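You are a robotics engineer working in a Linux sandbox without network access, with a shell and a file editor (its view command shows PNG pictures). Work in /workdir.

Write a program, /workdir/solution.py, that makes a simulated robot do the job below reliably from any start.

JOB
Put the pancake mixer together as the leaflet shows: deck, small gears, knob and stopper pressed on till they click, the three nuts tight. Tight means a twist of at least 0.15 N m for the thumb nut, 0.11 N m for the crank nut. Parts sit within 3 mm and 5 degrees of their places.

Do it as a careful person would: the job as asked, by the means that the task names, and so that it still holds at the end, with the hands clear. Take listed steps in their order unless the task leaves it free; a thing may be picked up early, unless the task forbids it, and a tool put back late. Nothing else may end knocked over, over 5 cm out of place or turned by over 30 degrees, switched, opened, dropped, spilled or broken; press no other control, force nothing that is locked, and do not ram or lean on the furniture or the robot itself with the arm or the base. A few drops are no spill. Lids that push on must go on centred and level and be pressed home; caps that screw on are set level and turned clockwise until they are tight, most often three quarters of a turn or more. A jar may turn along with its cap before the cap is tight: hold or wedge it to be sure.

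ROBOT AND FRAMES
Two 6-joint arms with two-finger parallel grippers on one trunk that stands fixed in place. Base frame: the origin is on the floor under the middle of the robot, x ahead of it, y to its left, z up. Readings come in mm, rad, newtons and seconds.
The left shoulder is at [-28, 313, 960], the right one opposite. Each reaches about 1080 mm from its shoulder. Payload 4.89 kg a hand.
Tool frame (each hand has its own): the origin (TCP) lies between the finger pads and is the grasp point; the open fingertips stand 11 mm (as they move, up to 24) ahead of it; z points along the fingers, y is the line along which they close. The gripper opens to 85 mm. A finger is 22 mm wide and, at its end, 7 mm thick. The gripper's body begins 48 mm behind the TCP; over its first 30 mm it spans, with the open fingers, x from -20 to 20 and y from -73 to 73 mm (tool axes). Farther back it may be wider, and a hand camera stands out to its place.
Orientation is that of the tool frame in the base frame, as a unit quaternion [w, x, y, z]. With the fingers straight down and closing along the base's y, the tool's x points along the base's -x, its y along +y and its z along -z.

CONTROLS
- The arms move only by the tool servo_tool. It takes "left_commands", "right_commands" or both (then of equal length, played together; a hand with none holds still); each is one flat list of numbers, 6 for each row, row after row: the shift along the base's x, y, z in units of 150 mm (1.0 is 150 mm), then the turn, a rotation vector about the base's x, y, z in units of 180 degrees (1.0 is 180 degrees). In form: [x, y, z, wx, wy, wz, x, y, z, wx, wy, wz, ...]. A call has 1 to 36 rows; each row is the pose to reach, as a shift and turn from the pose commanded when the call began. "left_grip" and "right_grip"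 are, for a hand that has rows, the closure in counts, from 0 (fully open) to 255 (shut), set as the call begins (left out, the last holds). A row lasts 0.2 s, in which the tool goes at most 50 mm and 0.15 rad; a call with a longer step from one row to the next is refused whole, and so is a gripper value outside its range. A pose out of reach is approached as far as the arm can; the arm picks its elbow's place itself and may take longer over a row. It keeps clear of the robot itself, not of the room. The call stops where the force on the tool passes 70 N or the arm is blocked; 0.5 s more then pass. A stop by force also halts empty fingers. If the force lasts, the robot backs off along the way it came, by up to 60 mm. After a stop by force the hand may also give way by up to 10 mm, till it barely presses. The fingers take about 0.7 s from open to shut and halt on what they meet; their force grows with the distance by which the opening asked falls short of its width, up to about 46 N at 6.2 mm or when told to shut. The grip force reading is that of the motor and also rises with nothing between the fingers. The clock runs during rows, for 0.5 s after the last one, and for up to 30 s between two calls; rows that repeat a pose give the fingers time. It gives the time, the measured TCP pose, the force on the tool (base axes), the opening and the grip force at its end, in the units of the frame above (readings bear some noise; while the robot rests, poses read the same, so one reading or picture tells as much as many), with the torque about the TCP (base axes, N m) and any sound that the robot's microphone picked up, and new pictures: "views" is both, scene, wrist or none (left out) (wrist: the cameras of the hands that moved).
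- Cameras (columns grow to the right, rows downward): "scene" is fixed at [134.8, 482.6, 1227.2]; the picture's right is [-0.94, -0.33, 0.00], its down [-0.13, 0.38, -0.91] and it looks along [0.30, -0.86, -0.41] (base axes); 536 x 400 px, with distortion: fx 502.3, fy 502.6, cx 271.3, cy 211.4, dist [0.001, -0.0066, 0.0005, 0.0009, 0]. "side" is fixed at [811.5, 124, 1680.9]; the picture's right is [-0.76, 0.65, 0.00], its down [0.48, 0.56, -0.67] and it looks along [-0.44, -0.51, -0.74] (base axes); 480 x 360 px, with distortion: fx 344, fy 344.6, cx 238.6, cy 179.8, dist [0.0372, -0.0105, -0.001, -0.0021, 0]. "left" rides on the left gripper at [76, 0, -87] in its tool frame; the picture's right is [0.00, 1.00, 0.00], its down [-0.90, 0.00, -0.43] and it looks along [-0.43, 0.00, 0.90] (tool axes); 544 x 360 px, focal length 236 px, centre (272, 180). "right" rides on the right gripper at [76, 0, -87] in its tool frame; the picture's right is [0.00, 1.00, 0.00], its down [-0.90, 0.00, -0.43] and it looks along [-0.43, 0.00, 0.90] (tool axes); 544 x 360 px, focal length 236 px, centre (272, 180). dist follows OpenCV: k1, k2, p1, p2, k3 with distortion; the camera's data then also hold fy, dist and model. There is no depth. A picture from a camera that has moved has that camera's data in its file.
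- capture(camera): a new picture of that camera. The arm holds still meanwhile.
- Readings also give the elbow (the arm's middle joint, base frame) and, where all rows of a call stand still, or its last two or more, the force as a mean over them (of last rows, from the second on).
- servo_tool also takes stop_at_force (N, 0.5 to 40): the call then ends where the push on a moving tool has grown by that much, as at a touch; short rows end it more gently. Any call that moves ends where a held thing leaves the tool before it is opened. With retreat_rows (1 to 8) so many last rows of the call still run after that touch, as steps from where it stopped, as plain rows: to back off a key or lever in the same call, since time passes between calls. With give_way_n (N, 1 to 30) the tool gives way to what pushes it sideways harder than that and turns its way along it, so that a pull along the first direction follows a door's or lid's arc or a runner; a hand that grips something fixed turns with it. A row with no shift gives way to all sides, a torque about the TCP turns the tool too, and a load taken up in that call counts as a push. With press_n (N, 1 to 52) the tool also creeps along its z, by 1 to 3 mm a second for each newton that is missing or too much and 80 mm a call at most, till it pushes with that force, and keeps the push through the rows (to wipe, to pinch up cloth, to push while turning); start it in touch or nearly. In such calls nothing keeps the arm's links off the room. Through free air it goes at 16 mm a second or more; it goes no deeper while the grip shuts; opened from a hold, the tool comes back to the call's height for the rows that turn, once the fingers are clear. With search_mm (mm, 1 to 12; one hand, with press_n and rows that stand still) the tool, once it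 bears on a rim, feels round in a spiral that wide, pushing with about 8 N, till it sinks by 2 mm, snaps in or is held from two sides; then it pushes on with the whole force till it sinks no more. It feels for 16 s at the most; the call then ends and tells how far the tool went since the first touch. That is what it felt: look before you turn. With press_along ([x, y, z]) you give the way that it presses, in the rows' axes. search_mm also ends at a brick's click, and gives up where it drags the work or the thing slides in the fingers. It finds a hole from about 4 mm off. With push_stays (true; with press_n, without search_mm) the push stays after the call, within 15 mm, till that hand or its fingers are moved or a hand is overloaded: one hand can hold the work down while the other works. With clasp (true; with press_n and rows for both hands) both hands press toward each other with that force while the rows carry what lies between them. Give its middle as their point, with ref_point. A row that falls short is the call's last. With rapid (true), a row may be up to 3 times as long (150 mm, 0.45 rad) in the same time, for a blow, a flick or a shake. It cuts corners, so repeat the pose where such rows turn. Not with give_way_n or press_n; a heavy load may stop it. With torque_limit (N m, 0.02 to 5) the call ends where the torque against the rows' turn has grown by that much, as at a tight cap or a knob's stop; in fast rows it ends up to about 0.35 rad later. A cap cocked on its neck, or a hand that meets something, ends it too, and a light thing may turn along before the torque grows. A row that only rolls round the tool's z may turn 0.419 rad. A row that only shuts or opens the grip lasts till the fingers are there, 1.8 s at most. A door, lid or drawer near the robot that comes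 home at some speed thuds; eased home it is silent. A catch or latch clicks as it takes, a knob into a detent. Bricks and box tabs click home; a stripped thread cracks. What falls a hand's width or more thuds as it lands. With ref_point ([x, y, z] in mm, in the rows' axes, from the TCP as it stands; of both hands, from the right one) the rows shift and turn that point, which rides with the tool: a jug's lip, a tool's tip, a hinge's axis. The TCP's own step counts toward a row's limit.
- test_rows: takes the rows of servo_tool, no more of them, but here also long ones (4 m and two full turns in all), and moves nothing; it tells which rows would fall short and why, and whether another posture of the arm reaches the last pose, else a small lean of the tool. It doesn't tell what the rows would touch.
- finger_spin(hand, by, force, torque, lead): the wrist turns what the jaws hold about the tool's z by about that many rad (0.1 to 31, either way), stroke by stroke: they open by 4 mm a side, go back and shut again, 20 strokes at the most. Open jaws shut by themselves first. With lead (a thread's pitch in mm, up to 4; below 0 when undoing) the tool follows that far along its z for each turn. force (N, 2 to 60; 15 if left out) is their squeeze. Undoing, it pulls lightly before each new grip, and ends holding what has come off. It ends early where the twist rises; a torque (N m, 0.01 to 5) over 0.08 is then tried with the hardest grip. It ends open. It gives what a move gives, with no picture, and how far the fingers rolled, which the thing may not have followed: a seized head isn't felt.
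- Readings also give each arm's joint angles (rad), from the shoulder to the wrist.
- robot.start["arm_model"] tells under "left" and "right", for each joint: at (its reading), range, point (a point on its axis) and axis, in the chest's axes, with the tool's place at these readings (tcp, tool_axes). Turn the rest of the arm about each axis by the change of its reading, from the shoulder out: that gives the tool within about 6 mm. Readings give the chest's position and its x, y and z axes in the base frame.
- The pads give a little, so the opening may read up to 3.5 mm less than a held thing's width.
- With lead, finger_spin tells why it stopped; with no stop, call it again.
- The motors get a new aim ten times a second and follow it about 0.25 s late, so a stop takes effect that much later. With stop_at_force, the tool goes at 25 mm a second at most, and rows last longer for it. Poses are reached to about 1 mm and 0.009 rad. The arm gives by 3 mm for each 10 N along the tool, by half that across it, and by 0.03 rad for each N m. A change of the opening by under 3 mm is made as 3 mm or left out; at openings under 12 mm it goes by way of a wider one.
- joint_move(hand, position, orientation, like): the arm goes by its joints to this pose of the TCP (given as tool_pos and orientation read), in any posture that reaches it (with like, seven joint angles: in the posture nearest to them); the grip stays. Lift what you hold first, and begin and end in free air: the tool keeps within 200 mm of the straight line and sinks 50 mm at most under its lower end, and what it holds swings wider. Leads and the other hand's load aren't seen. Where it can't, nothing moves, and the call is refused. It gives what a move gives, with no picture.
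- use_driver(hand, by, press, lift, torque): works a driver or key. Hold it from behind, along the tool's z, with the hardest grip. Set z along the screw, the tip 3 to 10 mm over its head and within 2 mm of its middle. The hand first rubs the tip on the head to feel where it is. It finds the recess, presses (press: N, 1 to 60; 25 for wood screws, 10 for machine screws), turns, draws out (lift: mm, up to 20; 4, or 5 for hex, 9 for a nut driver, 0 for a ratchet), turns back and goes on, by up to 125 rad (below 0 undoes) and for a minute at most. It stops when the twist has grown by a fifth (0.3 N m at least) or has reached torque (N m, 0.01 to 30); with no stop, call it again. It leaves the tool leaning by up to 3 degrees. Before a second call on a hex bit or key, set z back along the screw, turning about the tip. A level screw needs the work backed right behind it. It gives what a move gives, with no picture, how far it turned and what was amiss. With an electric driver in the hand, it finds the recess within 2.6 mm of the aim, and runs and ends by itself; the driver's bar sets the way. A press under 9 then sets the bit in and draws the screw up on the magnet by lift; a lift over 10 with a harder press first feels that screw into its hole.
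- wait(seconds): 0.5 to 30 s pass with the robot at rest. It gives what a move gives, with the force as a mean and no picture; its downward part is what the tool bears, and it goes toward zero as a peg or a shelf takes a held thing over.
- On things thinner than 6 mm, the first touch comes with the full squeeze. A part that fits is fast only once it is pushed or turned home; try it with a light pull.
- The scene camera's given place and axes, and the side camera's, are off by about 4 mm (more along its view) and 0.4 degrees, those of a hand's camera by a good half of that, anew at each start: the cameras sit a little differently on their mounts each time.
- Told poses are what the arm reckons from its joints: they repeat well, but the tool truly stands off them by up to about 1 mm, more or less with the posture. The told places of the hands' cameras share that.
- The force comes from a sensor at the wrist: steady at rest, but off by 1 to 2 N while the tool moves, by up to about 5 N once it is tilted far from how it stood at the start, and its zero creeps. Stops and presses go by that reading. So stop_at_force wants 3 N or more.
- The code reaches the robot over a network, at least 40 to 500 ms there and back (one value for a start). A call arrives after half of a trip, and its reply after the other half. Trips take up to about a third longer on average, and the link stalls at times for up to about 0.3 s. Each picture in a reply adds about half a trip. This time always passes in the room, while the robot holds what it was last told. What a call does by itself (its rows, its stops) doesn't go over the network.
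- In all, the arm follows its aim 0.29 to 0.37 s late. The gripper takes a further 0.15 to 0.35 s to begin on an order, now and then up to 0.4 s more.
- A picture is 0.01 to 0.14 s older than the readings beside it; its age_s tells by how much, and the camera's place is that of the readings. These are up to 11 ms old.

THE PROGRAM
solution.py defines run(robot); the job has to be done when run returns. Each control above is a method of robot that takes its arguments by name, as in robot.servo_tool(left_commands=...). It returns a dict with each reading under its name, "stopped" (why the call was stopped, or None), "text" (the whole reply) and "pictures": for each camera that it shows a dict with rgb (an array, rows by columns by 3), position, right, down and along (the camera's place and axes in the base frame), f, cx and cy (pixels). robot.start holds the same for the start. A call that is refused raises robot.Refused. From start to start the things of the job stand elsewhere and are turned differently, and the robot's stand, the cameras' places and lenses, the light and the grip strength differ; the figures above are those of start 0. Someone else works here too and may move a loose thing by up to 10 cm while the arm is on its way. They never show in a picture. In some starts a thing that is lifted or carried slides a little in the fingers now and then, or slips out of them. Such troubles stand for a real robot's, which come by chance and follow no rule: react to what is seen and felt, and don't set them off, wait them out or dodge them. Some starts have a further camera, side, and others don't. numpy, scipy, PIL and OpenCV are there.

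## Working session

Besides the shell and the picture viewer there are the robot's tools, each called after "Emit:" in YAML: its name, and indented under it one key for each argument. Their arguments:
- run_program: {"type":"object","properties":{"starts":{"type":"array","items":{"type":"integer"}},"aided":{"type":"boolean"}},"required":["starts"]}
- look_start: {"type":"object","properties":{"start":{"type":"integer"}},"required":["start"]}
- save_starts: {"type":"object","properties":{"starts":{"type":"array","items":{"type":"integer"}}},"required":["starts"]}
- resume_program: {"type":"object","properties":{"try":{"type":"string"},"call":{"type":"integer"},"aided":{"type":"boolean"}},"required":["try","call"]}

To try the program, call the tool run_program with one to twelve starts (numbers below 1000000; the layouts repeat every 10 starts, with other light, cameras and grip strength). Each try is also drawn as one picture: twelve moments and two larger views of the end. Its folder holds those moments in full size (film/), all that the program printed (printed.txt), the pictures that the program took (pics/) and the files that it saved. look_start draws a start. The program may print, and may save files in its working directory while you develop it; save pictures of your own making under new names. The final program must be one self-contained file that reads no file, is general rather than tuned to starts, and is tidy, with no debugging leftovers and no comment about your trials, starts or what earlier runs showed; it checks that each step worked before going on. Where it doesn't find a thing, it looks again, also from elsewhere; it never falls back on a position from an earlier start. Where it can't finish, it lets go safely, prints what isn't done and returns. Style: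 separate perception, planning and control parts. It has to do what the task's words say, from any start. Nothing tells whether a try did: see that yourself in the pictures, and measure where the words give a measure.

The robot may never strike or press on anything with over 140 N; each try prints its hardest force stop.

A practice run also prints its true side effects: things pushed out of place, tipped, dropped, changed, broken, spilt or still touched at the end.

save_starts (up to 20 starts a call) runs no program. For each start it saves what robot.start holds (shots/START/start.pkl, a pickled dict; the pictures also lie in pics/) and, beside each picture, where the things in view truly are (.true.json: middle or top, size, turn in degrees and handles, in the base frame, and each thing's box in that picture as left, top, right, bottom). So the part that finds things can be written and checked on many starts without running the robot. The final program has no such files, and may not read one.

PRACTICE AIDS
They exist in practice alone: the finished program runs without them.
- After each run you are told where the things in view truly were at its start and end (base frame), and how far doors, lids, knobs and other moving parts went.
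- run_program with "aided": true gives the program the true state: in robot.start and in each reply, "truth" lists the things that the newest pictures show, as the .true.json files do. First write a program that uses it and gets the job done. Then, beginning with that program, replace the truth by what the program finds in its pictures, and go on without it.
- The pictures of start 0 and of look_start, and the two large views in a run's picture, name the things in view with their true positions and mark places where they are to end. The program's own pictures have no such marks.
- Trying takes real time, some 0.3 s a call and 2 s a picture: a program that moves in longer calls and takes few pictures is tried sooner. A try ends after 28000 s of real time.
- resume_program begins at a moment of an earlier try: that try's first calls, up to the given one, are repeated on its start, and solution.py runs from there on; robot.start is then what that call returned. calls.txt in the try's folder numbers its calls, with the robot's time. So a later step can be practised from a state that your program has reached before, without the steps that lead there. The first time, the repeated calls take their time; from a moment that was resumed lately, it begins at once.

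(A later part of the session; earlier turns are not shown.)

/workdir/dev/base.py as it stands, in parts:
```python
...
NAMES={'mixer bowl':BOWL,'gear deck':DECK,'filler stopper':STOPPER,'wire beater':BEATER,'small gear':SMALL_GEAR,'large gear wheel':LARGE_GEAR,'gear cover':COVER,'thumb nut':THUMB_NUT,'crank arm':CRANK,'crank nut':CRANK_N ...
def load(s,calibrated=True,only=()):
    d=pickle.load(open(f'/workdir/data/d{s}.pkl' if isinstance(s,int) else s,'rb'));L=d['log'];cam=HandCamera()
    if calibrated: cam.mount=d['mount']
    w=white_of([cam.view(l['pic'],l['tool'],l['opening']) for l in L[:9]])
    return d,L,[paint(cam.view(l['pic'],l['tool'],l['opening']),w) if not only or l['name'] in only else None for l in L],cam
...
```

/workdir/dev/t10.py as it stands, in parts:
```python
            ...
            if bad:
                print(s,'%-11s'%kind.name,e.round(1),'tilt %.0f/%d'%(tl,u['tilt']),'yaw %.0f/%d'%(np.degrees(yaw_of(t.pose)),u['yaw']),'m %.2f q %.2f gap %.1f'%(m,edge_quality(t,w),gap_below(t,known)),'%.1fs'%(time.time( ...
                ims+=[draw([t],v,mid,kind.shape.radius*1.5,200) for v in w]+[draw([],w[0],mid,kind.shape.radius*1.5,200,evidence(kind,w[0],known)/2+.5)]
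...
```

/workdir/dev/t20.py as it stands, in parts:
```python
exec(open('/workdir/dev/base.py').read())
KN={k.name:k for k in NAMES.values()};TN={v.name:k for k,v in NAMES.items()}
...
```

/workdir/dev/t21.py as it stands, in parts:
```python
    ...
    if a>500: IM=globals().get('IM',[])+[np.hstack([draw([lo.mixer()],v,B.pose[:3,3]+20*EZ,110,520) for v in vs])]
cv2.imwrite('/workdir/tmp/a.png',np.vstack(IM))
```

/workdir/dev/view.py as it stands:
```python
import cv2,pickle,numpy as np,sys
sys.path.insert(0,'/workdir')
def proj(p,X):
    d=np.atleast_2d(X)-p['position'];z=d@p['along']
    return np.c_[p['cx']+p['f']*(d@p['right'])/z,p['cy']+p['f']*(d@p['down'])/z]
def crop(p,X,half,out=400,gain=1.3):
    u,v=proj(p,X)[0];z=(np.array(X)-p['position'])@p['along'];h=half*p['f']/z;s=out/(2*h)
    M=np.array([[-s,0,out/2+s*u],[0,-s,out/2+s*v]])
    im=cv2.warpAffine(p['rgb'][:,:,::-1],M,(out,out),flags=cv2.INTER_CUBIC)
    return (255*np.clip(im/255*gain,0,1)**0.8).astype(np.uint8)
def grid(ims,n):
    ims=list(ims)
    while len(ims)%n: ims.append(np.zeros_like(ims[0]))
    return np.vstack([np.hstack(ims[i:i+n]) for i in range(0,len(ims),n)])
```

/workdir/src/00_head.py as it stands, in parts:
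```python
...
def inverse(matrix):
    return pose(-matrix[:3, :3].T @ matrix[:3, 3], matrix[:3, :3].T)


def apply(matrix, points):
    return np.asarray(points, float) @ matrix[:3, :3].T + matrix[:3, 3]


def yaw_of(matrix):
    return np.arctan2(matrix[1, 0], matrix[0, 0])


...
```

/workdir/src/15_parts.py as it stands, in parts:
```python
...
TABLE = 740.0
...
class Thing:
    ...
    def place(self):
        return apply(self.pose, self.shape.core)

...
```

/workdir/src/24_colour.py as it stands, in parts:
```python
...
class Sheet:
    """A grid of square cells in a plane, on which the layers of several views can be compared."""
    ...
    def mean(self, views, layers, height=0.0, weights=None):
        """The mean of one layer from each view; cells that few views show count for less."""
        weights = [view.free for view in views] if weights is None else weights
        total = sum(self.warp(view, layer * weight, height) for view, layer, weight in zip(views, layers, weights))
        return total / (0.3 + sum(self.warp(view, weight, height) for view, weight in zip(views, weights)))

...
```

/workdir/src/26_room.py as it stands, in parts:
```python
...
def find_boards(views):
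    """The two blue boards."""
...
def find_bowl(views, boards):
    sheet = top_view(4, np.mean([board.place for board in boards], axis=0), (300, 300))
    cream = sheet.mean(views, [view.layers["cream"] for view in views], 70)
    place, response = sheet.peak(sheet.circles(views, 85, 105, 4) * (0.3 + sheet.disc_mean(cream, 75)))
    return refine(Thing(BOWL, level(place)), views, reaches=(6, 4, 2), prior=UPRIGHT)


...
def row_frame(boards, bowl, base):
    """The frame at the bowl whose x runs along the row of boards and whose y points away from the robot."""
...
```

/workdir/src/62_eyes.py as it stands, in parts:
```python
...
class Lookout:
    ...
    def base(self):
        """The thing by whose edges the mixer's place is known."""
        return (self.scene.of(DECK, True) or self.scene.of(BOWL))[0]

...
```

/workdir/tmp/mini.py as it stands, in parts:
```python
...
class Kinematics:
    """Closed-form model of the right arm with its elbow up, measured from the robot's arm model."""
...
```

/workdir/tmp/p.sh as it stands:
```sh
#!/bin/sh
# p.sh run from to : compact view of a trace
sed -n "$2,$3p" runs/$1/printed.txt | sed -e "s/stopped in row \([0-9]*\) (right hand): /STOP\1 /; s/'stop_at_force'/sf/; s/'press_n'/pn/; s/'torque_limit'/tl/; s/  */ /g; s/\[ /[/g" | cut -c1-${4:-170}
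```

```bash
cd /workdir; cat > dev/t22.py <<'E'
exec(open('/workdir/dev/base.py').read())
ims=[]
for s in range(10):
    d,L,vs,cam=load(s,only=('survey',))
    vs=[v for v in vs if v is not None]
    boards=find_boards(vs);bowl=find_bowl(vs,boards);kin=Kinematics(d['start']);row=row_frame(boards,bowl,kin.base)
    fr=row.copy();fr[2,3]=TABLE
    sh=Sheet(fr,(-900,900),(-450,550),3)
    im=np.dstack([sh.mean(vs,[v.image[...,c]/(v.floor*4.6) for v in vs]) for c in (2,1,0)])
    im=(255*np.clip(im,0,1)).astype(np.uint8)[::-1].copy()
    for x in range(-800,900,100): cv2.line(im,((x+900)//3,0),((x+900)//3,8 if x else 20),(0,0,255))
    for y in range(-400,600,100): cv2.line(im,(0,(550-y)//3),(8 if y else 20,(550-y)//3),(0,0,255))
    cv2.putText(im,str(s),(20,30),0,1,(0,255,255),2)
    ims.append(im)
    print(s,[apply(inverse(row),b.place)[:2].round() for b in boards],'base',apply(inverse(row),kin.base)[:2].round(),'yaw %.0f'%np.degrees(yaw_of(row)),bowl.place.round())
    tr=d['things'] if isinstance(d['things'],list) else []
    try:
        P=np.array([apply(inverse(row),np.array(t['centre']))[:2] for t in tr if t['name'] in NAMES]);print('   parts',P.min(0).round(),P.max(0).round())
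    except Exception as e: print(e)
cv2.imwrite('tmp/a.png',np.vstack([np.hstack(ims[i:i+2]) for i in range(0,10,2)]))
E
OMP_NUM_THREADS=1 python3 dev/t22.py
```

```text
0 [array([312.,  20.]), array([-260.,    0.])] base [  25. -368.] yaw -92 [ 429. -408.  793.]
   parts [-391. -100.] [450. 205.]
1 [array([-304.,  -47.]), array([282.,  -6.])] base [ -85. -415.] yaw -95 [ 466. -539.  793.]
   parts [-412. -161.] [399. 152.]
2 [array([-314.,  -23.]), array([297., -40.])] base [ -41. -469.] yaw -91 [ 528. -469.  792.]
   parts [-384. -168.] [485. 151.]
3 [array([282., -74.]), array([-293., -122.])] base [   4. -517.] yaw -93 [ 577. -443.  793.]
   parts [-436. -229.] [423. 120.]
4 [array([280.,  25.]), array([-288.,  -14.])] base [  13. -472.] yaw -94 [ 532. -438.  793.]
   parts [-423. -136.] [427. 183.]
5 [array([305.,  14.]), array([-288.,   69.])] base [-108. -542.] yaw -85 [ 609. -483.  792.]
   parts [-392. -115.] [422. 196.]
6 [array([-302.,   42.]), array([264.,  33.])] base [-140. -341.] yaw -89 [ 402. -556.  793.]
   parts [-440. -101.] [396. 223.]
7 [array([304.,  41.]), array([-297.,   34.])] base [ -46. -351.] yaw -89 [ 412. -462.  792.]
   parts [-381. -100.] [449. 151.]
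8 [array([296.,  38.]), array([-292.,  -26.])] base [ -29. -429.] yaw -95 [ 484. -485.  793.]
   parts [-377. -178.] [424. 143.]
9 [array([-288.,   -0.]), array([282.,  -1.])] base [-248. -694.] yaw -45 [ 726. -106.  792.]
   parts [-402. -134.] [415. 143.]
```

View /workdir/tmp/a.png

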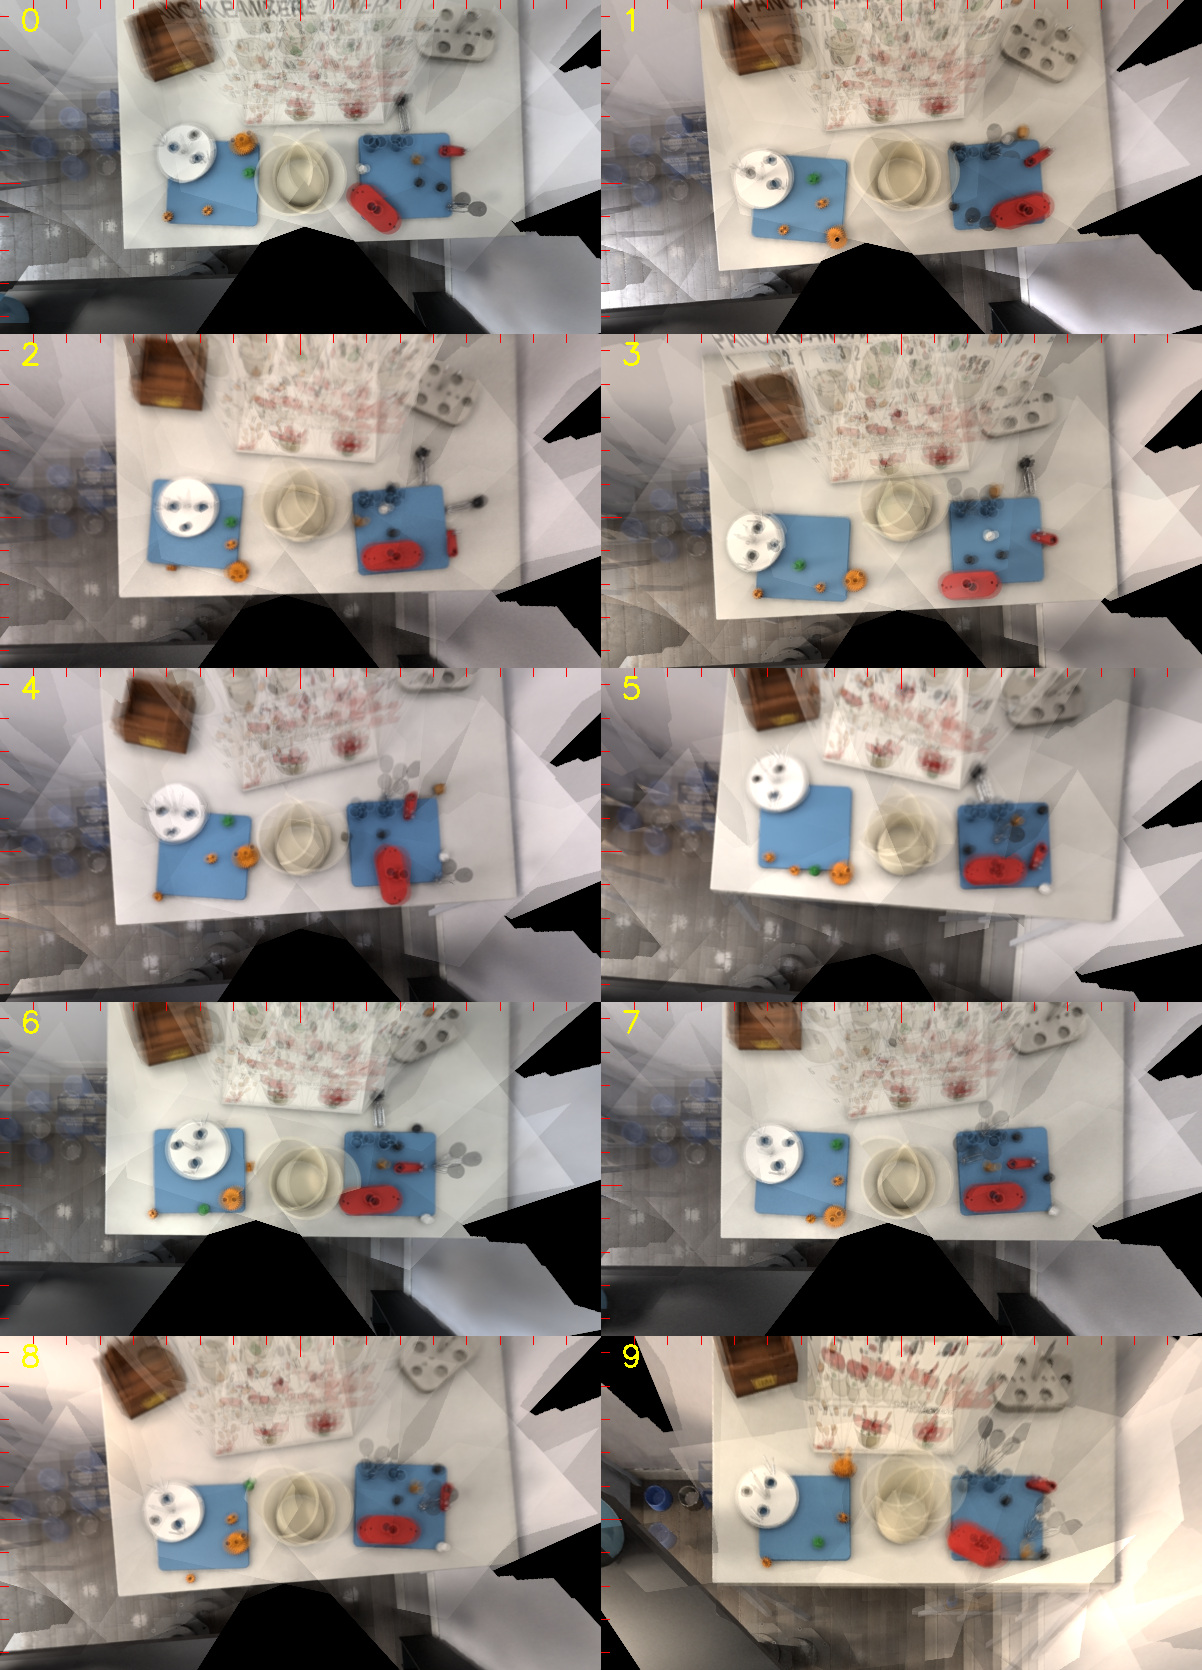

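```bash
cd /workdir; n=$(grep -n "^\[1469 " runs/018_start34/printed.txt | head -1 | cut -d: -f1); tmp/p.sh 018_start34 $n $((n+34)) 150; grep -n "in place\|Trying\|Giving" runs/018_start34/printed.txt | cut -c1-100 | head -30
```

```text
[1469 #710] take {} [491.6 -826.4 776.8] roll 0.07 F [1. 0.4 2.6] tq 0.020 op 23.1 
[1483 #718] lower_into {sf: 5.0} [522.5 -445.4 934.8] roll 0.47 F [0.8 1.6 1.3] tq 0.010 op 23.1 STOP10 the fo 
[1483 #718] at [-0.5 0.6 6.1]
[1483 #718] lowered [-0.5 0.6 6.1]
[1489 #722] regrip {} [523.1 -446. 935.1] roll -2.80 F [-0.6 -0.3 1.4] tq 0.000 op 24.1 
[1497 #724] screw {tl: 0.07, pn: 4} [524.4 -446.4 934.7] roll 2.81 F [3.5 -0.9 3.5] tq 0.040 op 24.1 
[1504 #728] regrip {} [523.9 -446.3 933.7] roll -1.23 F [3. -1.4 1.4] tq 0.020 op 24.5 
[1517 #735] screw {tl: 0.07} [522.8 -447.1 933.2] roll 2.80 F [-0.3 -1.7 1.4] tq 0.030 op 23.1 
[1531 #741] screw {tl: 0.07} [521.5 -446.1 933.3] roll 2.80 F [-3.4 1.4 3.7] tq 0.020 op 23.1 
[1545 #747] screw {tl: 0.07} [525. -446.6 934.2] roll 2.79 F [6.5 0. 5.6] tq 0.030 op 23.1 
[1559 #753] screw {tl: 0.07} [526. -445.3 936. ] roll 2.80 F [6.4 4.1 13.5] tq 0.040 op 23.5 
[1572 #759] screw {tl: 0.07} [523.3 -445.7 930.4] roll 2.80 F [2.1 2.7 3.4] tq 0.030 op 21.8 
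[1585 #765] screw {tl: 0.07} [522. -445.7 935.7] roll 2.80 F [-5.5 2.7 14. ] tq 0.030 op 24.8 
[1594 #771] screw {tl: 0.07} [522.1 -450.2 932.5] roll -2.59 F [-0.6 -2.3 1.6] tq 0.090 op 22.1 STOP3 the tor 
[1599 #775] regrip {} [523. -448.5 932.5] roll -2.80 F [-0.3 1. 1.2] tq 0.030 op 20.7 
[1601 #777] screw {pn: 10} [522.2 -450. 932.5] roll -2.69 F [-4.8 -2.8 11.6] tq 0.120 op 20.7 
[1602 #778] screw {pn: 10} [521.2 -450.7 932.9] roll -2.57 F [-5.8 -2.9 11.7] tq 0.170 op 20.7 
[1603 #779] screw {pn: 10} [520.4 -451. 932.8] roll -2.51 F [-4.7 -2.4 8.7] tq 0.150 op 20.7 
[1604 #780] screw {pn: 10} [519.9 -451.4 933. ] roll -2.45 F [-6.1 -2.1 9.5] tq 0.170 op 20.7 
[1605 #781] screw {pn: 10} [519.4 -451.1 933.2] roll -2.38 F [-4.8 -2.1 9.1] tq 0.160 op 20.4 
[1606 #782] screw {pn: 10} [519.4 -451.4 933.2] roll -2.33 F [-5.7 0. 9.4] tq 0.140 op 20.4 
[1607 #783] screw {pn: 10} [518.4 -450.5 933.1] roll -2.27 F [-5.6 1.6 9.3] tq 0.100 op 20.4 
[1608 #784] screw {pn: 10} [517.8 -449.9 933.3] roll -2.15 F [-6.1 2.9 11.9] tq 0.130 op 20.4 
[1610 #785] screw {pn: 10} [517.6 -449.4 933.6] roll -2.03 F [-5.4 4.3 10. ] tq 0.080 op 20.4 
[1611 #786] screw {pn: 10} [517.9 -448.5 933.6] roll -1.91 F [-2.5 5. 8.9] tq 0.100 op 20.4 
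[1612 #787] screw {pn: 10} [517.6 -447.5 933.2] roll -1.79 F [-1.8 5.8 10.5] tq 0.110 op 20.4 
[1613 #788] screw {pn: 10} [517.2 -446.7 933.6] roll -1.67 F [-3.4 6.1 11.2] tq 0.130 op 20.4 
[1614 #789] screw {pn: 10} [517.2 -447.2 934.1] roll -1.55 F [-2.2 6.9 9.5] tq 0.130 op 20.4 
[1616 #790] screw {pn: 10} [516.7 -444.9 933.7] roll -1.42 F [-1.2 6.5 10.3] tq 0.090 op 20.4 
[1617 #791] screw {pn: 10} [517. -445.7 934.5] roll -1.30 F [-0.1 6.6 9. ] tq 0.090 op 20.4 
[1619 #792] screw {pn: 10} [517.3 -447.1 932.1] roll -1.19 F [0.2 1.1 1.1] tq 0.010 op 0.0 STOP3 the hel 
[1620 #793] screw {pn: 10} [517.2 -447.3 931.9] roll -1.08 F [-3.4 1.5 9.1] tq 0.080 op 0.0 
[1621 #794] screw {pn: 10} [516.5 -447.3 932.2] roll -0.96 F [-4.1 1.5 8.8] tq 0.110 op 0.0 
[1622 #795] screw {pn: 10} [516.8 -447.9 931.1] roll -0.83 F [-0.9 -1. 6.9] tq 0.050 op 0.0 
[1624 #796] screw {pn: 10} [516.8 -447.3 927. ] roll -0.71 F [0.6 -1.9 0.8] tq 0.020 op 0.0 
15:The deck is in place.
29:The stopper is in place.
40:The beater is in place.
51:The beater is in place.
65:The small gear is in place.
83:The small gear is in place.
94:The large gear is in place.
105:The cover is in place.
204:The thumb nut is in place.
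227:The thumb nut is in place.
233:Trying again: the crank arm has slipped out of the fingers.
244:The crank arm is in place.
351:The crank nut is in place.
384:Trying again: there is no room to take hold of the knob.
392:Trying again: the fingers met something beside the knob.
399:Trying again: the knob is no longer where it was seen.
404:Trying again: there is no room to take hold of the knob.
409:Trying again: there is no room to take hold of the knob.
416:Trying again: the knob is no longer where it was seen.
421:Trying again: there is no room to take hold of the knob.
422:Giving up: the knob could not be fitted. Not done: knob
```

```bash
cd /workdir; cat tmp/a.py; python3 - <<'E'
import pickle
L=pickle.load(open('runs/018_start34/log.pkl','rb'))['log']
print([(i,l['n'],l['name']) for i,l in enumerate(L) if 700<l['n']<870])
print([u for u in L[-1]['truth']][:3])
E
ls runs/018_start34/film; n=$(grep -n "^\[1608 " runs/018_start34/printed.txt | head -1 | cut -d: -f1); tmp/p.sh 018_start34 $n $((n+56)) 150 | awk 'NR%4==0'
```

```text
import pickle,numpy as np,sys,cv2
np.set_printoptions(precision=1,suppress=True,linewidth=200)
L=pickle.load(open('runs/'+sys.argv[1]+'/log.pkl','rb'))['log'];ims=[]
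for l in L:
    if int(sys.argv[2])<=l['n']<=int(sys.argv[3]):
        print(l['n'],l['name'],l['tool'][:3,3],l['opening'],[(u['centre'],u['yaw'],u['tilt']) for u in l['truth'] or [] if u['name']==sys.argv[4]])
        im=cv2.imdecode(l['png'],1)[...,::-1].copy();cv2.putText(im,str(l['n']),(5,20),0,.6,(0,0,255),2);ims.append(im)
ims=ims[:6]
while len(ims)%3: ims.append(ims[0]*0)
cv2.imwrite('tmp/a.png',np.vstack([np.hstack(ims[i:i+3]) for i in range(0,len(ims),3)]))
[(189, 701, 'inspect'), (190, 703, 'inspect'), (191, 705, 'inspect'), (192, 707, 'is_still_there'), (193, 711, 'take'), (194, 714, 'bring'), (195, 716, 'bring'), (196, 840, 'view_assembly'), (197, 842, 'view_assembly'), (198, 844, 'view_assembly'), (199, 846, 'view_assembly'), (200, 848, 'view_assembly'), (201, 850, 'view_assembly'), (202, 852, 'view_assembly'), (203, 854, 'view_assembly'), (204, 856, 'view_assembly'), (205, 858, 'view_assembly'), (206, 861, 'is_still_there'), (207, 865, 'take')]
[{'name': 'mixer bowl', 'centre': [530.0, -429.0, 792.0], 'size': [174.0, 174.0, 105.0], 'yaw': 40.0, 'tilt': 0, 'foot_top_z': [740.0, 845.0]}, {'name': 'wire beater', 'centre': [570.0, -415.0, 815.0], 'size': [36.0, 36.0, 106.0], 'yaw': 135.0, 'tilt': 0, 'foot_top_z': [762.0, 868.0]}, {'name': 'wire beater', 'centre': [490.0, -443.0, 815.0], 'size': [36.0, 36.0, 106.0], 'yaw': -70.0, 'tilt': 0, 'foot_top_z': [762.0, 868.0]}]
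00_0s.png
01_54s.png
02_115s.png
03_270s.png
04_421s.png
05_642s.png
06_889s.png
07_1096s.png
08_1351s.png
09_1846s.png
10_2279s.png
11_2767s.png
[1612 #787] screw {pn: 10} [517.6 -447.5 933.2] roll -1.79 F [-1.8 5.8 10.5] tq 0.110 op 20.4 
[1617 #791] screw {pn: 10} [517. -445.7 934.5] roll -1.30 F [-0.1 6.6 9. ] tq 0.090 op 20.4 
[1622 #795] screw {pn: 10} [516.8 -447.9 931.1] roll -0.83 F [-0.9 -1. 6.9] tq 0.050 op 0.0 
[1627 #799] screw {pn: 10} [515.1 -448.4 923. ] roll -0.35 F [-5.7 -1. 8. ] tq 0.110 op 0.0 
[1632 #803] screw {pn: 10} [515.3 -448.3 922.4] roll 0.13 F [-1.1 0.7 8.6] tq 0.050 op 0.0 
[1637 #807] screw {pn: 10} [513.8 -448.8 922.5] roll 0.61 F [-2.3 0.3 11. ] tq 0.090 op 0.0 
[1642 #811] screw {pn: 10} [511.8 -448.7 922.7] roll 1.08 F [-1.8 0.1 8.7] tq 0.080 op 0.0 
[1647 #815] screw {pn: 10} [510.6 -448.7 922.9] roll 1.56 F [-3.7 1.2 9.5] tq 0.100 op 0.0 
[1652 #819] screw {pn: 10} [509.5 -448.2 922.7] roll 2.05 F [-5. 1.4 12.1] tq 0.080 op 0.0 
[1657 #823] screw {pn: 10} [508.7 -448. 922.8] roll 2.52 F [-2. 3. 9.9] tq 0.100 op 0.0 
[1662 #827] screw {pn: 10} [507.9 -446.7 922.6] roll 3.00 F [-0.5 2.7 8.7] tq 0.080 op 0.0 
[1665 #831] screw {pn: 10} [506.8 -450.9 921.7] roll 3.06 F [0.7 3.8 8.4] tq 0.050 op 0.0 
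[1669 #835] screw {pn: 10} [504.6 -456.7 920.8] roll 3.06 F [1.5 2.6 6.8] tq 0.020 op 0.0 
[1731 #858] on seat True crank nut [529.7 -425.9 912.3] tilt 1.4 yaw -172.0 | true +0.3 -0.1 -0.3 tilt 0 yaw 147 q 0.60 in deck [0.4 0.2 66.8] 135.1
```

```bash
cd /workdir; tmp/p.sh 018_start34 106 227 130 | awk '/screw \{pn: 10\}/{c++; if(c>5 && c%8) next} !/screw \{pn: 10/{c=0} {print}'; sed -n 1,60p runs/018_start34/calls.txt | tail -3; head -3 runs/018_start34/printed.txt | cut -c1-400
```

```text
[741 #338] ADVANCE thumb nut (resume call 339)
[758 #344] inspect True thumb nut [560.5 -576.3 750.7] tilt 50.0 yaw -1.7 | true +0.5 +0.3 +0.3 tilt 49 yaw -3 merits [96.5]
[758 #344] take thumb nut band 0 pitch 60 off -4 depth 4.5 open 38 goal [489.7 -612.1 751.7] tilt 0
[778 #350] take {} [564.7 -574.1 770.7] roll 0.90 F [0.3 -0.8 2.5] tq -0.020 op 23.5 
[790 #357] put_down {sf: 5.0} [493.3 -626. 771.3] roll 0.22 F [-0.3 -4.3 4.9] tq -0.170 op 23.5 STOP9 the for 
[792 #359] ADVANCE thumb nut (resume call 360)
[809 #365] inspect True thumb nut [490.2 -612.2 756.7] tilt 0.0 yaw 0.2 | true -0.2 +0.2 +0.3 tilt 0 yaw -2 merits [116.1]
[809 #365] take thumb nut band 0 pitch 0 off 0 depth 5.5 open 38 goal [494.3 -497.4 875.2] tilt 0
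[825 #370] take {} [490.3 -612.1 776.9] roll 0.07 F [-0.1 -0.5 1.3] tq 0.040 op 24.1 
[838 #378] lower_into {sf: 5.0} [494.5 -498. 909.3] roll 0.10 F [-1.2 -0.7 1.9] tq 0.050 op 23.5 STOP10 the fo 
[838 #378] at [0.1 -0.7 5.8]
[838 #378] lowered [0.1 -0.7 5.8]
[844 #382] regrip {} [494. -497.5 909.1] roll -2.80 F [-0.2 0.5 1.2] tq 0.010 op 24.5 
[850 #384] screw {tl: 0.07, pn: 4} [493.4 -498.2 908.6] roll 2.80 F [-5.1 -3.2 4.8] tq 0.030 op 24.5 
[857 #388] regrip {} [494.4 -497.4 907.7] roll -1.24 F [-0.1 -1.3 1.3] tq 0.040 op 23.5 
[870 #395] screw {tl: 0.07} [494.1 -498.2 907.1] roll 2.80 F [-2.7 -2.9 1.5] tq 0.040 op 24.5 
[885 #401] screw {tl: 0.07} [494. -498.5 905.6] roll 2.79 F [-0.4 -0.2 1.1] tq 0.010 op 24.1 
[896 #407] screw {tl: 0.07} [494. -498.6 905.5] roll 0.27 F [-0.6 0. 0.8] tq 0.030 op 24.1 STOP9 the tor 
[902 #411] regrip {} [494.3 -499.1 905.9] roll -2.80 F [-0.9 -2.7 0.9] tq 0.000 op 23.5 
[904 #413] screw {pn: 10} [494.1 -499.2 905.6] roll -2.68 F [-2.7 -0.9 11.3] tq 0.040 op 23.1 
[905 #414] screw {pn: 10} [493.9 -499.3 905.6] roll -2.57 F [-1. -1.6 10.2] tq -0.010 op 23.1 
[907 #415] screw {pn: 10} [493.8 -499.3 905.5] roll -2.44 F [0.8 -0.7 9.5] tq 0.030 op 23.1 
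[908 #416] screw {pn: 10} [493.7 -499.3 905.5] roll -2.33 F [-0.1 -1.1 8.8] tq 0.030 op 23.1 
[909 #417] screw {pn: 10} [493.6 -499.3 905.5] roll -2.21 F [0.3 -2. 10. ] tq 0.050 op 23.1 
[913 #420] screw {pn: 10} [493.5 -499.4 905.6] roll -1.85 F [-1.2 -1.6 11. ] tq 0.030 op 23.1 
[923 #428] screw {pn: 10} [492.7 -498.9 905.2] roll -0.89 F [-2.5 -0.3 10.5] tq 0.030 op 23.1 
[932 #436] screw {pn: 10} [492.5 -498.2 905. ] roll 0.08 F [1. -0.6 9.3] tq 0.040 op 23.1 
[942 #444] screw {pn: 10} [492.7 -498.3 904.8] roll 1.05 F [1.2 -0.5 9.8] tq 0.040 op 23.1 
[952 #452] screw {pn: 10} [493.2 -498.9 904.7] roll 2.00 F [2.3 -2.8 10.1] tq 0.030 op 23.1 
[962 #460] screw {pn: 10} [492.7 -499.7 904.6] roll 2.95 F [0.9 -1. 9.5] tq 0.050 op 23.1 
[969 #468] screw {pn: 10} [487.6 -507. 903.9] roll 3.05 F [3.7 4. 9.6] tq 0.030 op 23.1 
[992 #480] assembly True 3 moved [-3.3, -11.7] -4.1 q 0.57 true +0.0 -0.9 -0.0 tilt 0 yaw -127
[992 #480] on seat True thumb nut [487. -506.6 884.9] tilt 0.4 yaw 8.0 | true -0.0 +0.6 +0.1 tilt 0 yaw -26 q 0.68 in deck [70.4 0
[992 #480] CHECK thumb nut False
[992 #480] ADVANCE thumb nut (resume call 481)
[992 #480] take thumb nut band 0 pitch 0 off 0 depth 5.5 open 38 goal [487. -506.7 876.9] tilt 0
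[1004 #485] take {} [486.9 -506.6 905.2] roll 0.13 F [-1.7 -2.7 2. ] tq 0.010 op 24.1 
[1006 #488] lower_into {sf: 5.0} [486.9 -506.6 905.2] roll 0.13 F [0.1 -1. 1.8] tq 0.020 op 24.1 STOP2 the for 
[1006 #488] at [-0. -0.6 1.6]
[1006 #488] lowered [-0. -0.6 1.6]
[1012 #492] regrip {} [486.6 -506.1 905.5] roll -2.79 F [-1. -1.1 0.7] tq 0.020 op 24.1 
[1017 #494] screw {tl: 0.07, pn: 4} [486. -506.3 904.7] roll 2.81 F [-1.3 -3.4 4.1] tq 0.030 op 24.1 
[1024 #498] regrip {} [487. -506. 903.8] roll -1.24 F [-0.2 -0.9 0.9] tq 0.030 op 24.1 
[1036 #505] screw {tl: 0.07} [486.5 -506.5 903.5] roll 2.80 F [0.4 -1. 0.6] tq 0.000 op 24.1 
[1045 #511] screw {tl: 0.07} [486.9 -506.5 903.2] roll -1.75 F [3.7 -0.3 0.9] tq -0.160 op 23.1 STOP5 the tor 
[1050 #515] regrip {} [486.1 -506.3 903.3] roll -2.80 F [2.2 1.1 2.5] tq 0.050 op 24.1 
[1052 #517] screw {pn: 10} [486.1 -506.4 903.3] roll -2.69 F [-1.2 0.3 10.4] tq 0.300 op 24.1 
[1053 #518] screw {pn: 10} [486. -506.4 903.2] roll -2.63 F [-2. 0.6 11.4] tq 0.360 op 24.1 
[1071 #527] assembly True 3 moved [-6.9, 3.9] 6.0 q 0.62 true -0.1 -0.8 -0.0 tilt 0 yaw -121
[1071 #527] on seat True thumb nut [486. -506.9 883. ] tilt 0.7 yaw 14.0 | true -0.0 -0.1 -0.0 tilt 0 yaw -12 q 0.65 in deck [70.6
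[1071 #527] CHECK thumb nut True
The thumb nut is in place.
[1071 #527] ADVANCE thumb nut (resume call 528)
[1114 #543] inspect True thumb nut [634.1 -655.7 756.7] tilt 0.0 yaw 0.0 | true -0.1 -0.3 +0.3 tilt 0 yaw 140 merits [-61.3 98.6 1
[1114 #543] take thumb nut band 0 pitch 0 off 0 depth 5.5 open 38 goal [558.1 -386.2 875.2] tilt 0
[1129 #548] take {} [633.6 -655.8 776.8] roll 0.97 F [0.4 0. 1.4] tq 0.030 op 24.5 
[1144 #556] lower_into {sf: 5.0} [558.9 -386.3 909.5] roll 0.08 F [0.3 -0.2 1.9] tq 0.010 op 24.5 STOP10 the fo 
[1144 #556] at [0.3 0.3 6.1]
[1144 #556] lowered [0.3 0.3 6.1]
[1150 #560] regrip {} [558.9 -386.4 909.8] roll -2.80 F [0.6 0.8 1.1] tq 0.000 op 24.1 
[1156 #562] screw {tl: 0.07, pn: 4} [559.5 -386.4 908.8] roll 2.80 F [1.6 2.2 4.4] tq 0.060 op 23.5 
[1163 #566] regrip {} [559.2 -386.6 908. ] roll -1.22 F [0.2 0.1 1.4] tq 0.020 op 24.5 
[1176 #573] screw {tl: 0.07} [559.3 -386. 907.2] roll 2.79 F [-0.4 0.7 0.9] tq 0.030 op 23.1 
[1188 #579] screw {tl: 0.07} [559.2 -386. 906.2] roll 2.80 F [0.5 -0.1 1.3] tq 0.020 op 23.1 
[1200 #585] screw {tl: 0.07} [559.5 -385.8 905.5] roll 2.80 F [0.4 0.3 1.4] tq 0.040 op 23.1 
[1213 #591] screw {tl: 0.07} [559.5 -385.9 904.5] roll 2.80 F [2. 3.1 0.8] tq 0.050 op 23.5 
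[1226 #597] screw {tl: 0.07} [559.5 -386.2 902.9] roll 2.80 F [0.4 0.1 1.1] tq -0.010 op 24.1 
[1238 #603] screw {tl: 0.07} [559.6 -386. 902.6] roll 1.21 F [0.4 0.4 1.6] tq -0.090 op 23.1 STOP11 the to 
[1245 #607] regrip {} [559.4 -386.2 902.7] roll -2.80 F [0.6 -0.9 0.6] tq 0.020 op 24.5 
[1247 #609] screw {pn: 10} [559.4 -386.1 902.7] roll -2.69 F [-0.4 -0.2 9.4] tq 0.280 op 24.5 
[1248 #610] screw {pn: 10} [559.5 -386.1 902.6] roll -2.63 F [-1.5 0.3 11.4] tq 0.290 op 24.5 
[1267 #619] assembly True 3 moved [0.8, 0.9] -0.7 q 0.59 true -0.1 -0.4 -0.0 tilt 0 yaw -122
[1267 #619] on seat True thumb nut [559.9 -386.2 883.3] tilt 0.9 yaw 73.3 | true +0.1 +0.2 -0.3 tilt 0 yaw -161 q 0.71 in deck [-7
[1267 #619] CHECK thumb nut True
The thumb nut is in place.
58 114.8 s servo_tool
59 115.6 s servo_tool
60 117.7 s servo_tool
[ 135 #72] stock [('deck', 5), ('cover', 0), ('large gear', 0), ('crank arm', 0), ('beater', 0), ('beater', 0), ('knob', 80), ('stopper', 0), ('small gear', 37), ('small gear', 0), ('thumb nut', 0), ('thumb nut', 49), ('crank nut', 28)] mount [-0.7 -1.2  1.2]
[ 135 #72] ADVANCE deck (resume call 73)
[ 180 #78]   assembly True 3 moved [0.2, -2.0] -3.0 q 0.50  true -0.5 +0.4 -0.5 tilt 0 yaw -102
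```

```bash
cd /workdir; tmp/p.sh 018_start30 29 75 170 | grep -v " at \[" ; echo; tmp/p.sh 018_start34 352 422 170 | grep -v " at \[\|assembly True\|on seat True crank arm\|press {" | head -40
```

```text
[303 #122] take beater band 2 pitch 120 off 0 depth 7.0 open 39 goal [545.7 -71.3 764. ] tilt 86
[322 #127] take {} [609.9 -720.8 769.4] roll 2.16 F [0.8 0.8 -0.5] tq -0.010 op 25.2 
[345 #135] put_down {sf: 5.0} [511.7 -89.3 778.5] roll -0.06 F [-1. -0.4 0.1] tq -0.030 op 25.2 STOP9 the for 
[349 #138] ADVANCE beater (resume call 139)
[365 #144] inspect True beater [498.4 -95.9 764.3] tilt 86.4 yaw -54.7 | true +0.6 +0.9 +0.7 tilt 86 yaw 117 merits [64.3]
[365 #144] take beater band 0 pitch 45 off -7 depth 4.5 open 24 goal [448.7 -370.7 762.5] tilt 0
[379 #147] NOT THERE beater [498.4 -95.9 764.3] tilt 86.4 yaw -54.7 | true +0.6 +0.9 +0.7 tilt 86 yaw 117
Trying again: the beater is no longer where it was seen.
[379 #147] ADVANCE beater (resume call 148)
[395 #153] inspect True beater [498.5 -95.9 764.3] tilt 86.4 yaw -54.8 | true +0.5 +0.9 +0.7 tilt 86 yaw 117 merits [65.7]
[395 #153] take beater band 0 pitch 45 off -7 depth 4.5 open 24 goal [448.7 -370.7 762.5] tilt 0
[409 #156] NOT THERE beater [498.5 -95.9 764.3] tilt 86.4 yaw -54.8 | true +0.5 +0.9 +0.7 tilt 86 yaw 117
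Trying again: the beater is no longer where it was seen.
[409 #156] ADVANCE beater (resume call 157)
[425 #162] inspect True beater [498.4 -96. 764.3] tilt 86.4 yaw -54.9 | true +0.6 +1.0 +0.7 tilt 86 yaw 117 merits [65.6]
[425 #162] take beater band 0 pitch 45 off -7 depth 4.5 open 24 goal [448.7 -370.7 762.5] tilt 0
[439 #165] NOT THERE beater [498.4 -96. 764.3] tilt 86.4 yaw -54.9 | true +0.6 +1.0 +0.7 tilt 86 yaw 117
Trying again: the beater is no longer where it was seen.
[439 #165] ADVANCE beater (resume call 166)
[455 #171] inspect True beater [498.8 -96.6 764.3] tilt 86.4 yaw -55.6 | true +0.2 +1.6 +0.7 tilt 86 yaw 117 merits [65.9]
[455 #171] take beater band 0 pitch 45 off -7 depth 4.5 open 24 goal [448.7 -370.7 762.5] tilt 0
[469 #173] NOT THERE beater [498.8 -96.6 764.3] tilt 86.4 yaw -55.6 | true +0.2 +1.6 +0.7 tilt 86 yaw 117
Trying again: the beater is no longer where it was seen.
[469 #173] ADVANCE beater (resume call 174)
[485 #179] inspect True beater [498.6 -95.8 764.3] tilt 86.4 yaw -54.7 | true +0.4 +0.8 +0.7 tilt 86 yaw 117 merits [65.3]
[485 #179] take beater band 0 pitch 45 off -7 depth 4.5 open 24 goal [448.7 -370.7 762.5] tilt 0
[498 #182] NOT THERE beater [498.6 -95.8 764.3] tilt 86.4 yaw -54.7 | true +0.4 +0.8 +0.7 tilt 86 yaw 117
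Trying again: the beater is no longer where it was seen.
[498 #182] ADVANCE beater (resume call 183)
[514 #188] inspect True beater [498.5 -95.9 764.3] tilt 86.4 yaw -54.7 | true +0.5 +0.9 +0.7 tilt 86 yaw 117 merits [68.2]
[514 #188] take beater band 0 pitch 45 off -7 depth 4.5 open 24 goal [448.7 -370.7 762.5] tilt 0
[528 #191] NOT THERE beater [498.5 -95.9 764.3] tilt 86.4 yaw -54.7 | true +0.5 +0.9 +0.7 tilt 86 yaw 117
Trying again: the beater is no longer where it was seen.
[528 #191] ADVANCE beater (resume call 192)
[544 #197] inspect True beater [498.5 -96. 764.3] tilt 86.4 yaw -54.8 | true +0.5 +1.0 +0.7 tilt 86 yaw 117 merits [63.6]
[544 #197] take beater band 0 pitch 45 off -7 depth 4.5 open 24 goal [448.7 -370.7 762.5] tilt 0
[557 #200] NOT THERE beater [498.5 -96. 764.3] tilt 86.4 yaw -54.8 | true +0.5 +1.0 +0.7 tilt 86 yaw 117
Trying again: the beater is no longer where it was seen.
[557 #200] ADVANCE beater (resume call 201)
[574 #206] inspect True beater [498.4 -95.9 764.3] tilt 86.4 yaw -54.7 | true +0.6 +0.9 +0.7 tilt 86 yaw 117 merits [67.2]
[574 #206] take beater band 0 pitch 45 off -7 depth 4.5 open 24 goal [448.7 -370.7 762.5] tilt 0
[587 #209] NOT THERE beater [498.4 -95.9 764.3] tilt 86.4 yaw -54.7 | true +0.6 +0.9 +0.7 tilt 86 yaw 117
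Trying again: the beater is no longer where it was seen.
[587 #209] ADVANCE beater (resume call 210)
[603 #215] inspect True beater [498.5 -95.8 764.3] tilt 86.4 yaw -54.7 | true +0.5 +0.8 +0.7 tilt 86 yaw 117 merits [63.7]
[603 #215] take beater band 0 pitch 45 off -7 depth 4.5 open 24 goal [448.7 -370.7 762.5] tilt 0
[618 #218] NOT THERE beater [498.5 -95.8 764.3] tilt 86.4 yaw -54.7 | true +0.5 +0.8 +0.7 tilt 86 yaw 117

[1840 #918] ADVANCE knob (resume call 919)
[1858 #924] on seat False crank arm [521.4 -404. 900.7] tilt 5.4 yaw 109.3 | true -16.4 -21.0 +1.3 tilt 2 yaw 171 q 0.14 in deck [-0.1 -0.2 51.6] 90.5
[1876 #930] inspect True knob [686.8 -861.6 751.3] tilt 80.6 yaw 5.5 | true +1.2 +0.6 +0.7 tilt 80 yaw 93 merits [108.7]
[1876 #930] take knob band 0 pitch 75 off 0 depth 7.0 open 40.5 goal [641.7 -811.7 762.3] tilt 81
[1894 #936] take {} [692.6 -860.2 768.1] roll -0.97 F [1.5 0.2 2. ] tq 0.010 op 25.8 
[1908 #943] put_down {sf: 5.0} [626.2 -825.2 777.3] roll 1.58 F [0. 0. 1.9] tq 0.030 op 25.8 STOP11 the fo 
[1911 #945] ADVANCE knob (resume call 946)
[1926 #951] on seat False crank arm [521.3 -404.1 900.7] tilt 5.4 yaw 109.3 | true -16.3 -20.9 +1.3 tilt 2 yaw 171 q 0.12 in deck [-0.1 -0.2 51.6] 90.5
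[1943 #957] inspect True knob [630.8 -821.3 761.3] tilt 80.0 yaw -39.4 | true -0.8 -0.7 -0.3 tilt 80 yaw -58 merits [109.3]
[1943 #957] take knob band 0 pitch 30 off -4 depth 7.0 open 40.5 goal [635.7 -826.4 751.7] tilt 0
[1954 #962] take {} [620.3 -830.9 775.7] roll 1.17 F [-1.8 -2.1 1.5] tq 0.050 op 25.8 
[1967 #969] put_down {sf: 5.0} [626.7 -819. 779.9] roll -0.11 F [0.4 0.8 0.3] tq -0.010 op 25.8 STOP10 the fo 
[1970 #971] ADVANCE knob (resume call 972)
[1986 #977] on seat False crank arm [521.3 -404.1 900.7] tilt 5.4 yaw 109.3 | true -16.3 -20.9 +1.3 tilt 2 yaw 171 q 0.13 in deck [-0.1 -0.2 51.6] 90.5
[2002 #983] inspect True knob [635.8 -826.4 763.5] tilt 0.0 yaw 0.0 | true +0.2 +0.4 +0.5 tilt 0 yaw 4 merits [114.9]
[2002 #983] take knob band 0 pitch 0 off 0 depth 9.0 open 40.5 goal [511.6 -376.3 896. ] tilt 5
[2013 #988] take {} [635.5 -826.7 782.2] roll -0.03 F [0.2 0.4 1.3] tq 0.020 op 25.8 
[2035 #1000] lowered [1. -3.1 -31.9]
[2056 #1009] on seat False knob [511.2 -375. 910.8] tilt 5.4 yaw 34.2 | true +0.8 -3.0 -44.8 tilt 0 yaw 33 q 0.10 in deck [-0.4 55.7 58.4] 15.4
[2056 #1009] CHECK knob False
[2056 #1009] ADVANCE knob (resume call 1010)
[2110 #1031] inspect False knob [512.4 -378.8 864.4] tilt 0.0 yaw 0.6 | true -0.4 +0.8 +1.6 tilt 0 yaw 33 merits [50.9 -100. ]
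[2180 #1061] inspect True knob [858.4 -100.8 750.8] tilt 83.5 yaw -13.7 | true -346.4 -277.2 +115.2 tilt 0 yaw 33 merits [-100. 54.9 -100. 18.3]
Trying again: there is no room to take hold of the knob.
[2180 #1061] ADVANCE knob (resume call 1062)
[2268 #1086] inspect False knob [893.2 -3.5 754.3] tilt 112.0 yaw -67.3 | true -381.2 -374.5 +111.7 tilt 0 yaw 33 merits [6.5 44.3 45.1 31.7]
[2309 #1100] inspect True knob [859.7 -96.2 763.6] tilt 0.0 yaw 0.0 | true -347.7 -281.8 +102.4 tilt 0 yaw 33 merits [38.8 49.3 0.1 46.3]
[2309 #1100] take knob band 0 pitch 30 off -4 depth 10.0 open 40.5 goal [645.4 -74.1 751.7] tilt 0
[2334 #1103] take {sf: 6} [837.8 -97.2 798.9] roll 0.23 F [-1.2 -0.6 0.5] tq 0.080 op 40.5 STOP6 the for 
Trying again: the fingers met something beside the knob.
[2335 #1104] ADVANCE knob (resume call 1105)
[2392 #1123] inspect True knob [876.1 -71.9 754.8] tilt 0.0 yaw -0.0 | true -364.1 -306.1 +111.2 tilt 0 yaw 33 merits [26.5 -26. -100. 41.7]
[2392 #1123] take knob band 0 pitch 45 off 0 depth 14.0 open 40.5 goal [647.7 -56.5 751.7] tilt 0
[2414 #1125] NOT THERE knob [876.1 -71.9 754.8] tilt 0.0 yaw -0.0 | true -364.1 -306.1 +111.2 tilt 0 yaw 33
Trying again: the knob is no longer where it was seen.
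[2414 #1125] ADVANCE knob (resume call 1126)
[2474 #1144] inspect True knob [865.8 -99.1 752.4] tilt 110.1 yaw -19.7 | true -353.8 -278.9 +113.6 tilt 0 yaw 33 merits [42.3 -46.9 42.2 -100. ]
Trying again: there is no room to take hold of the knob.
[2474 #1144] ADVANCE knob (resume call 1145)
[2565 #1169] inspect True knob [862.7 -96.7 756.3] tilt 74.8 yaw -6.1 | true -350.7 -281.3 +109.7 tilt 0 yaw 33 merits [43.6 44.1 20.1 -0.8]
```

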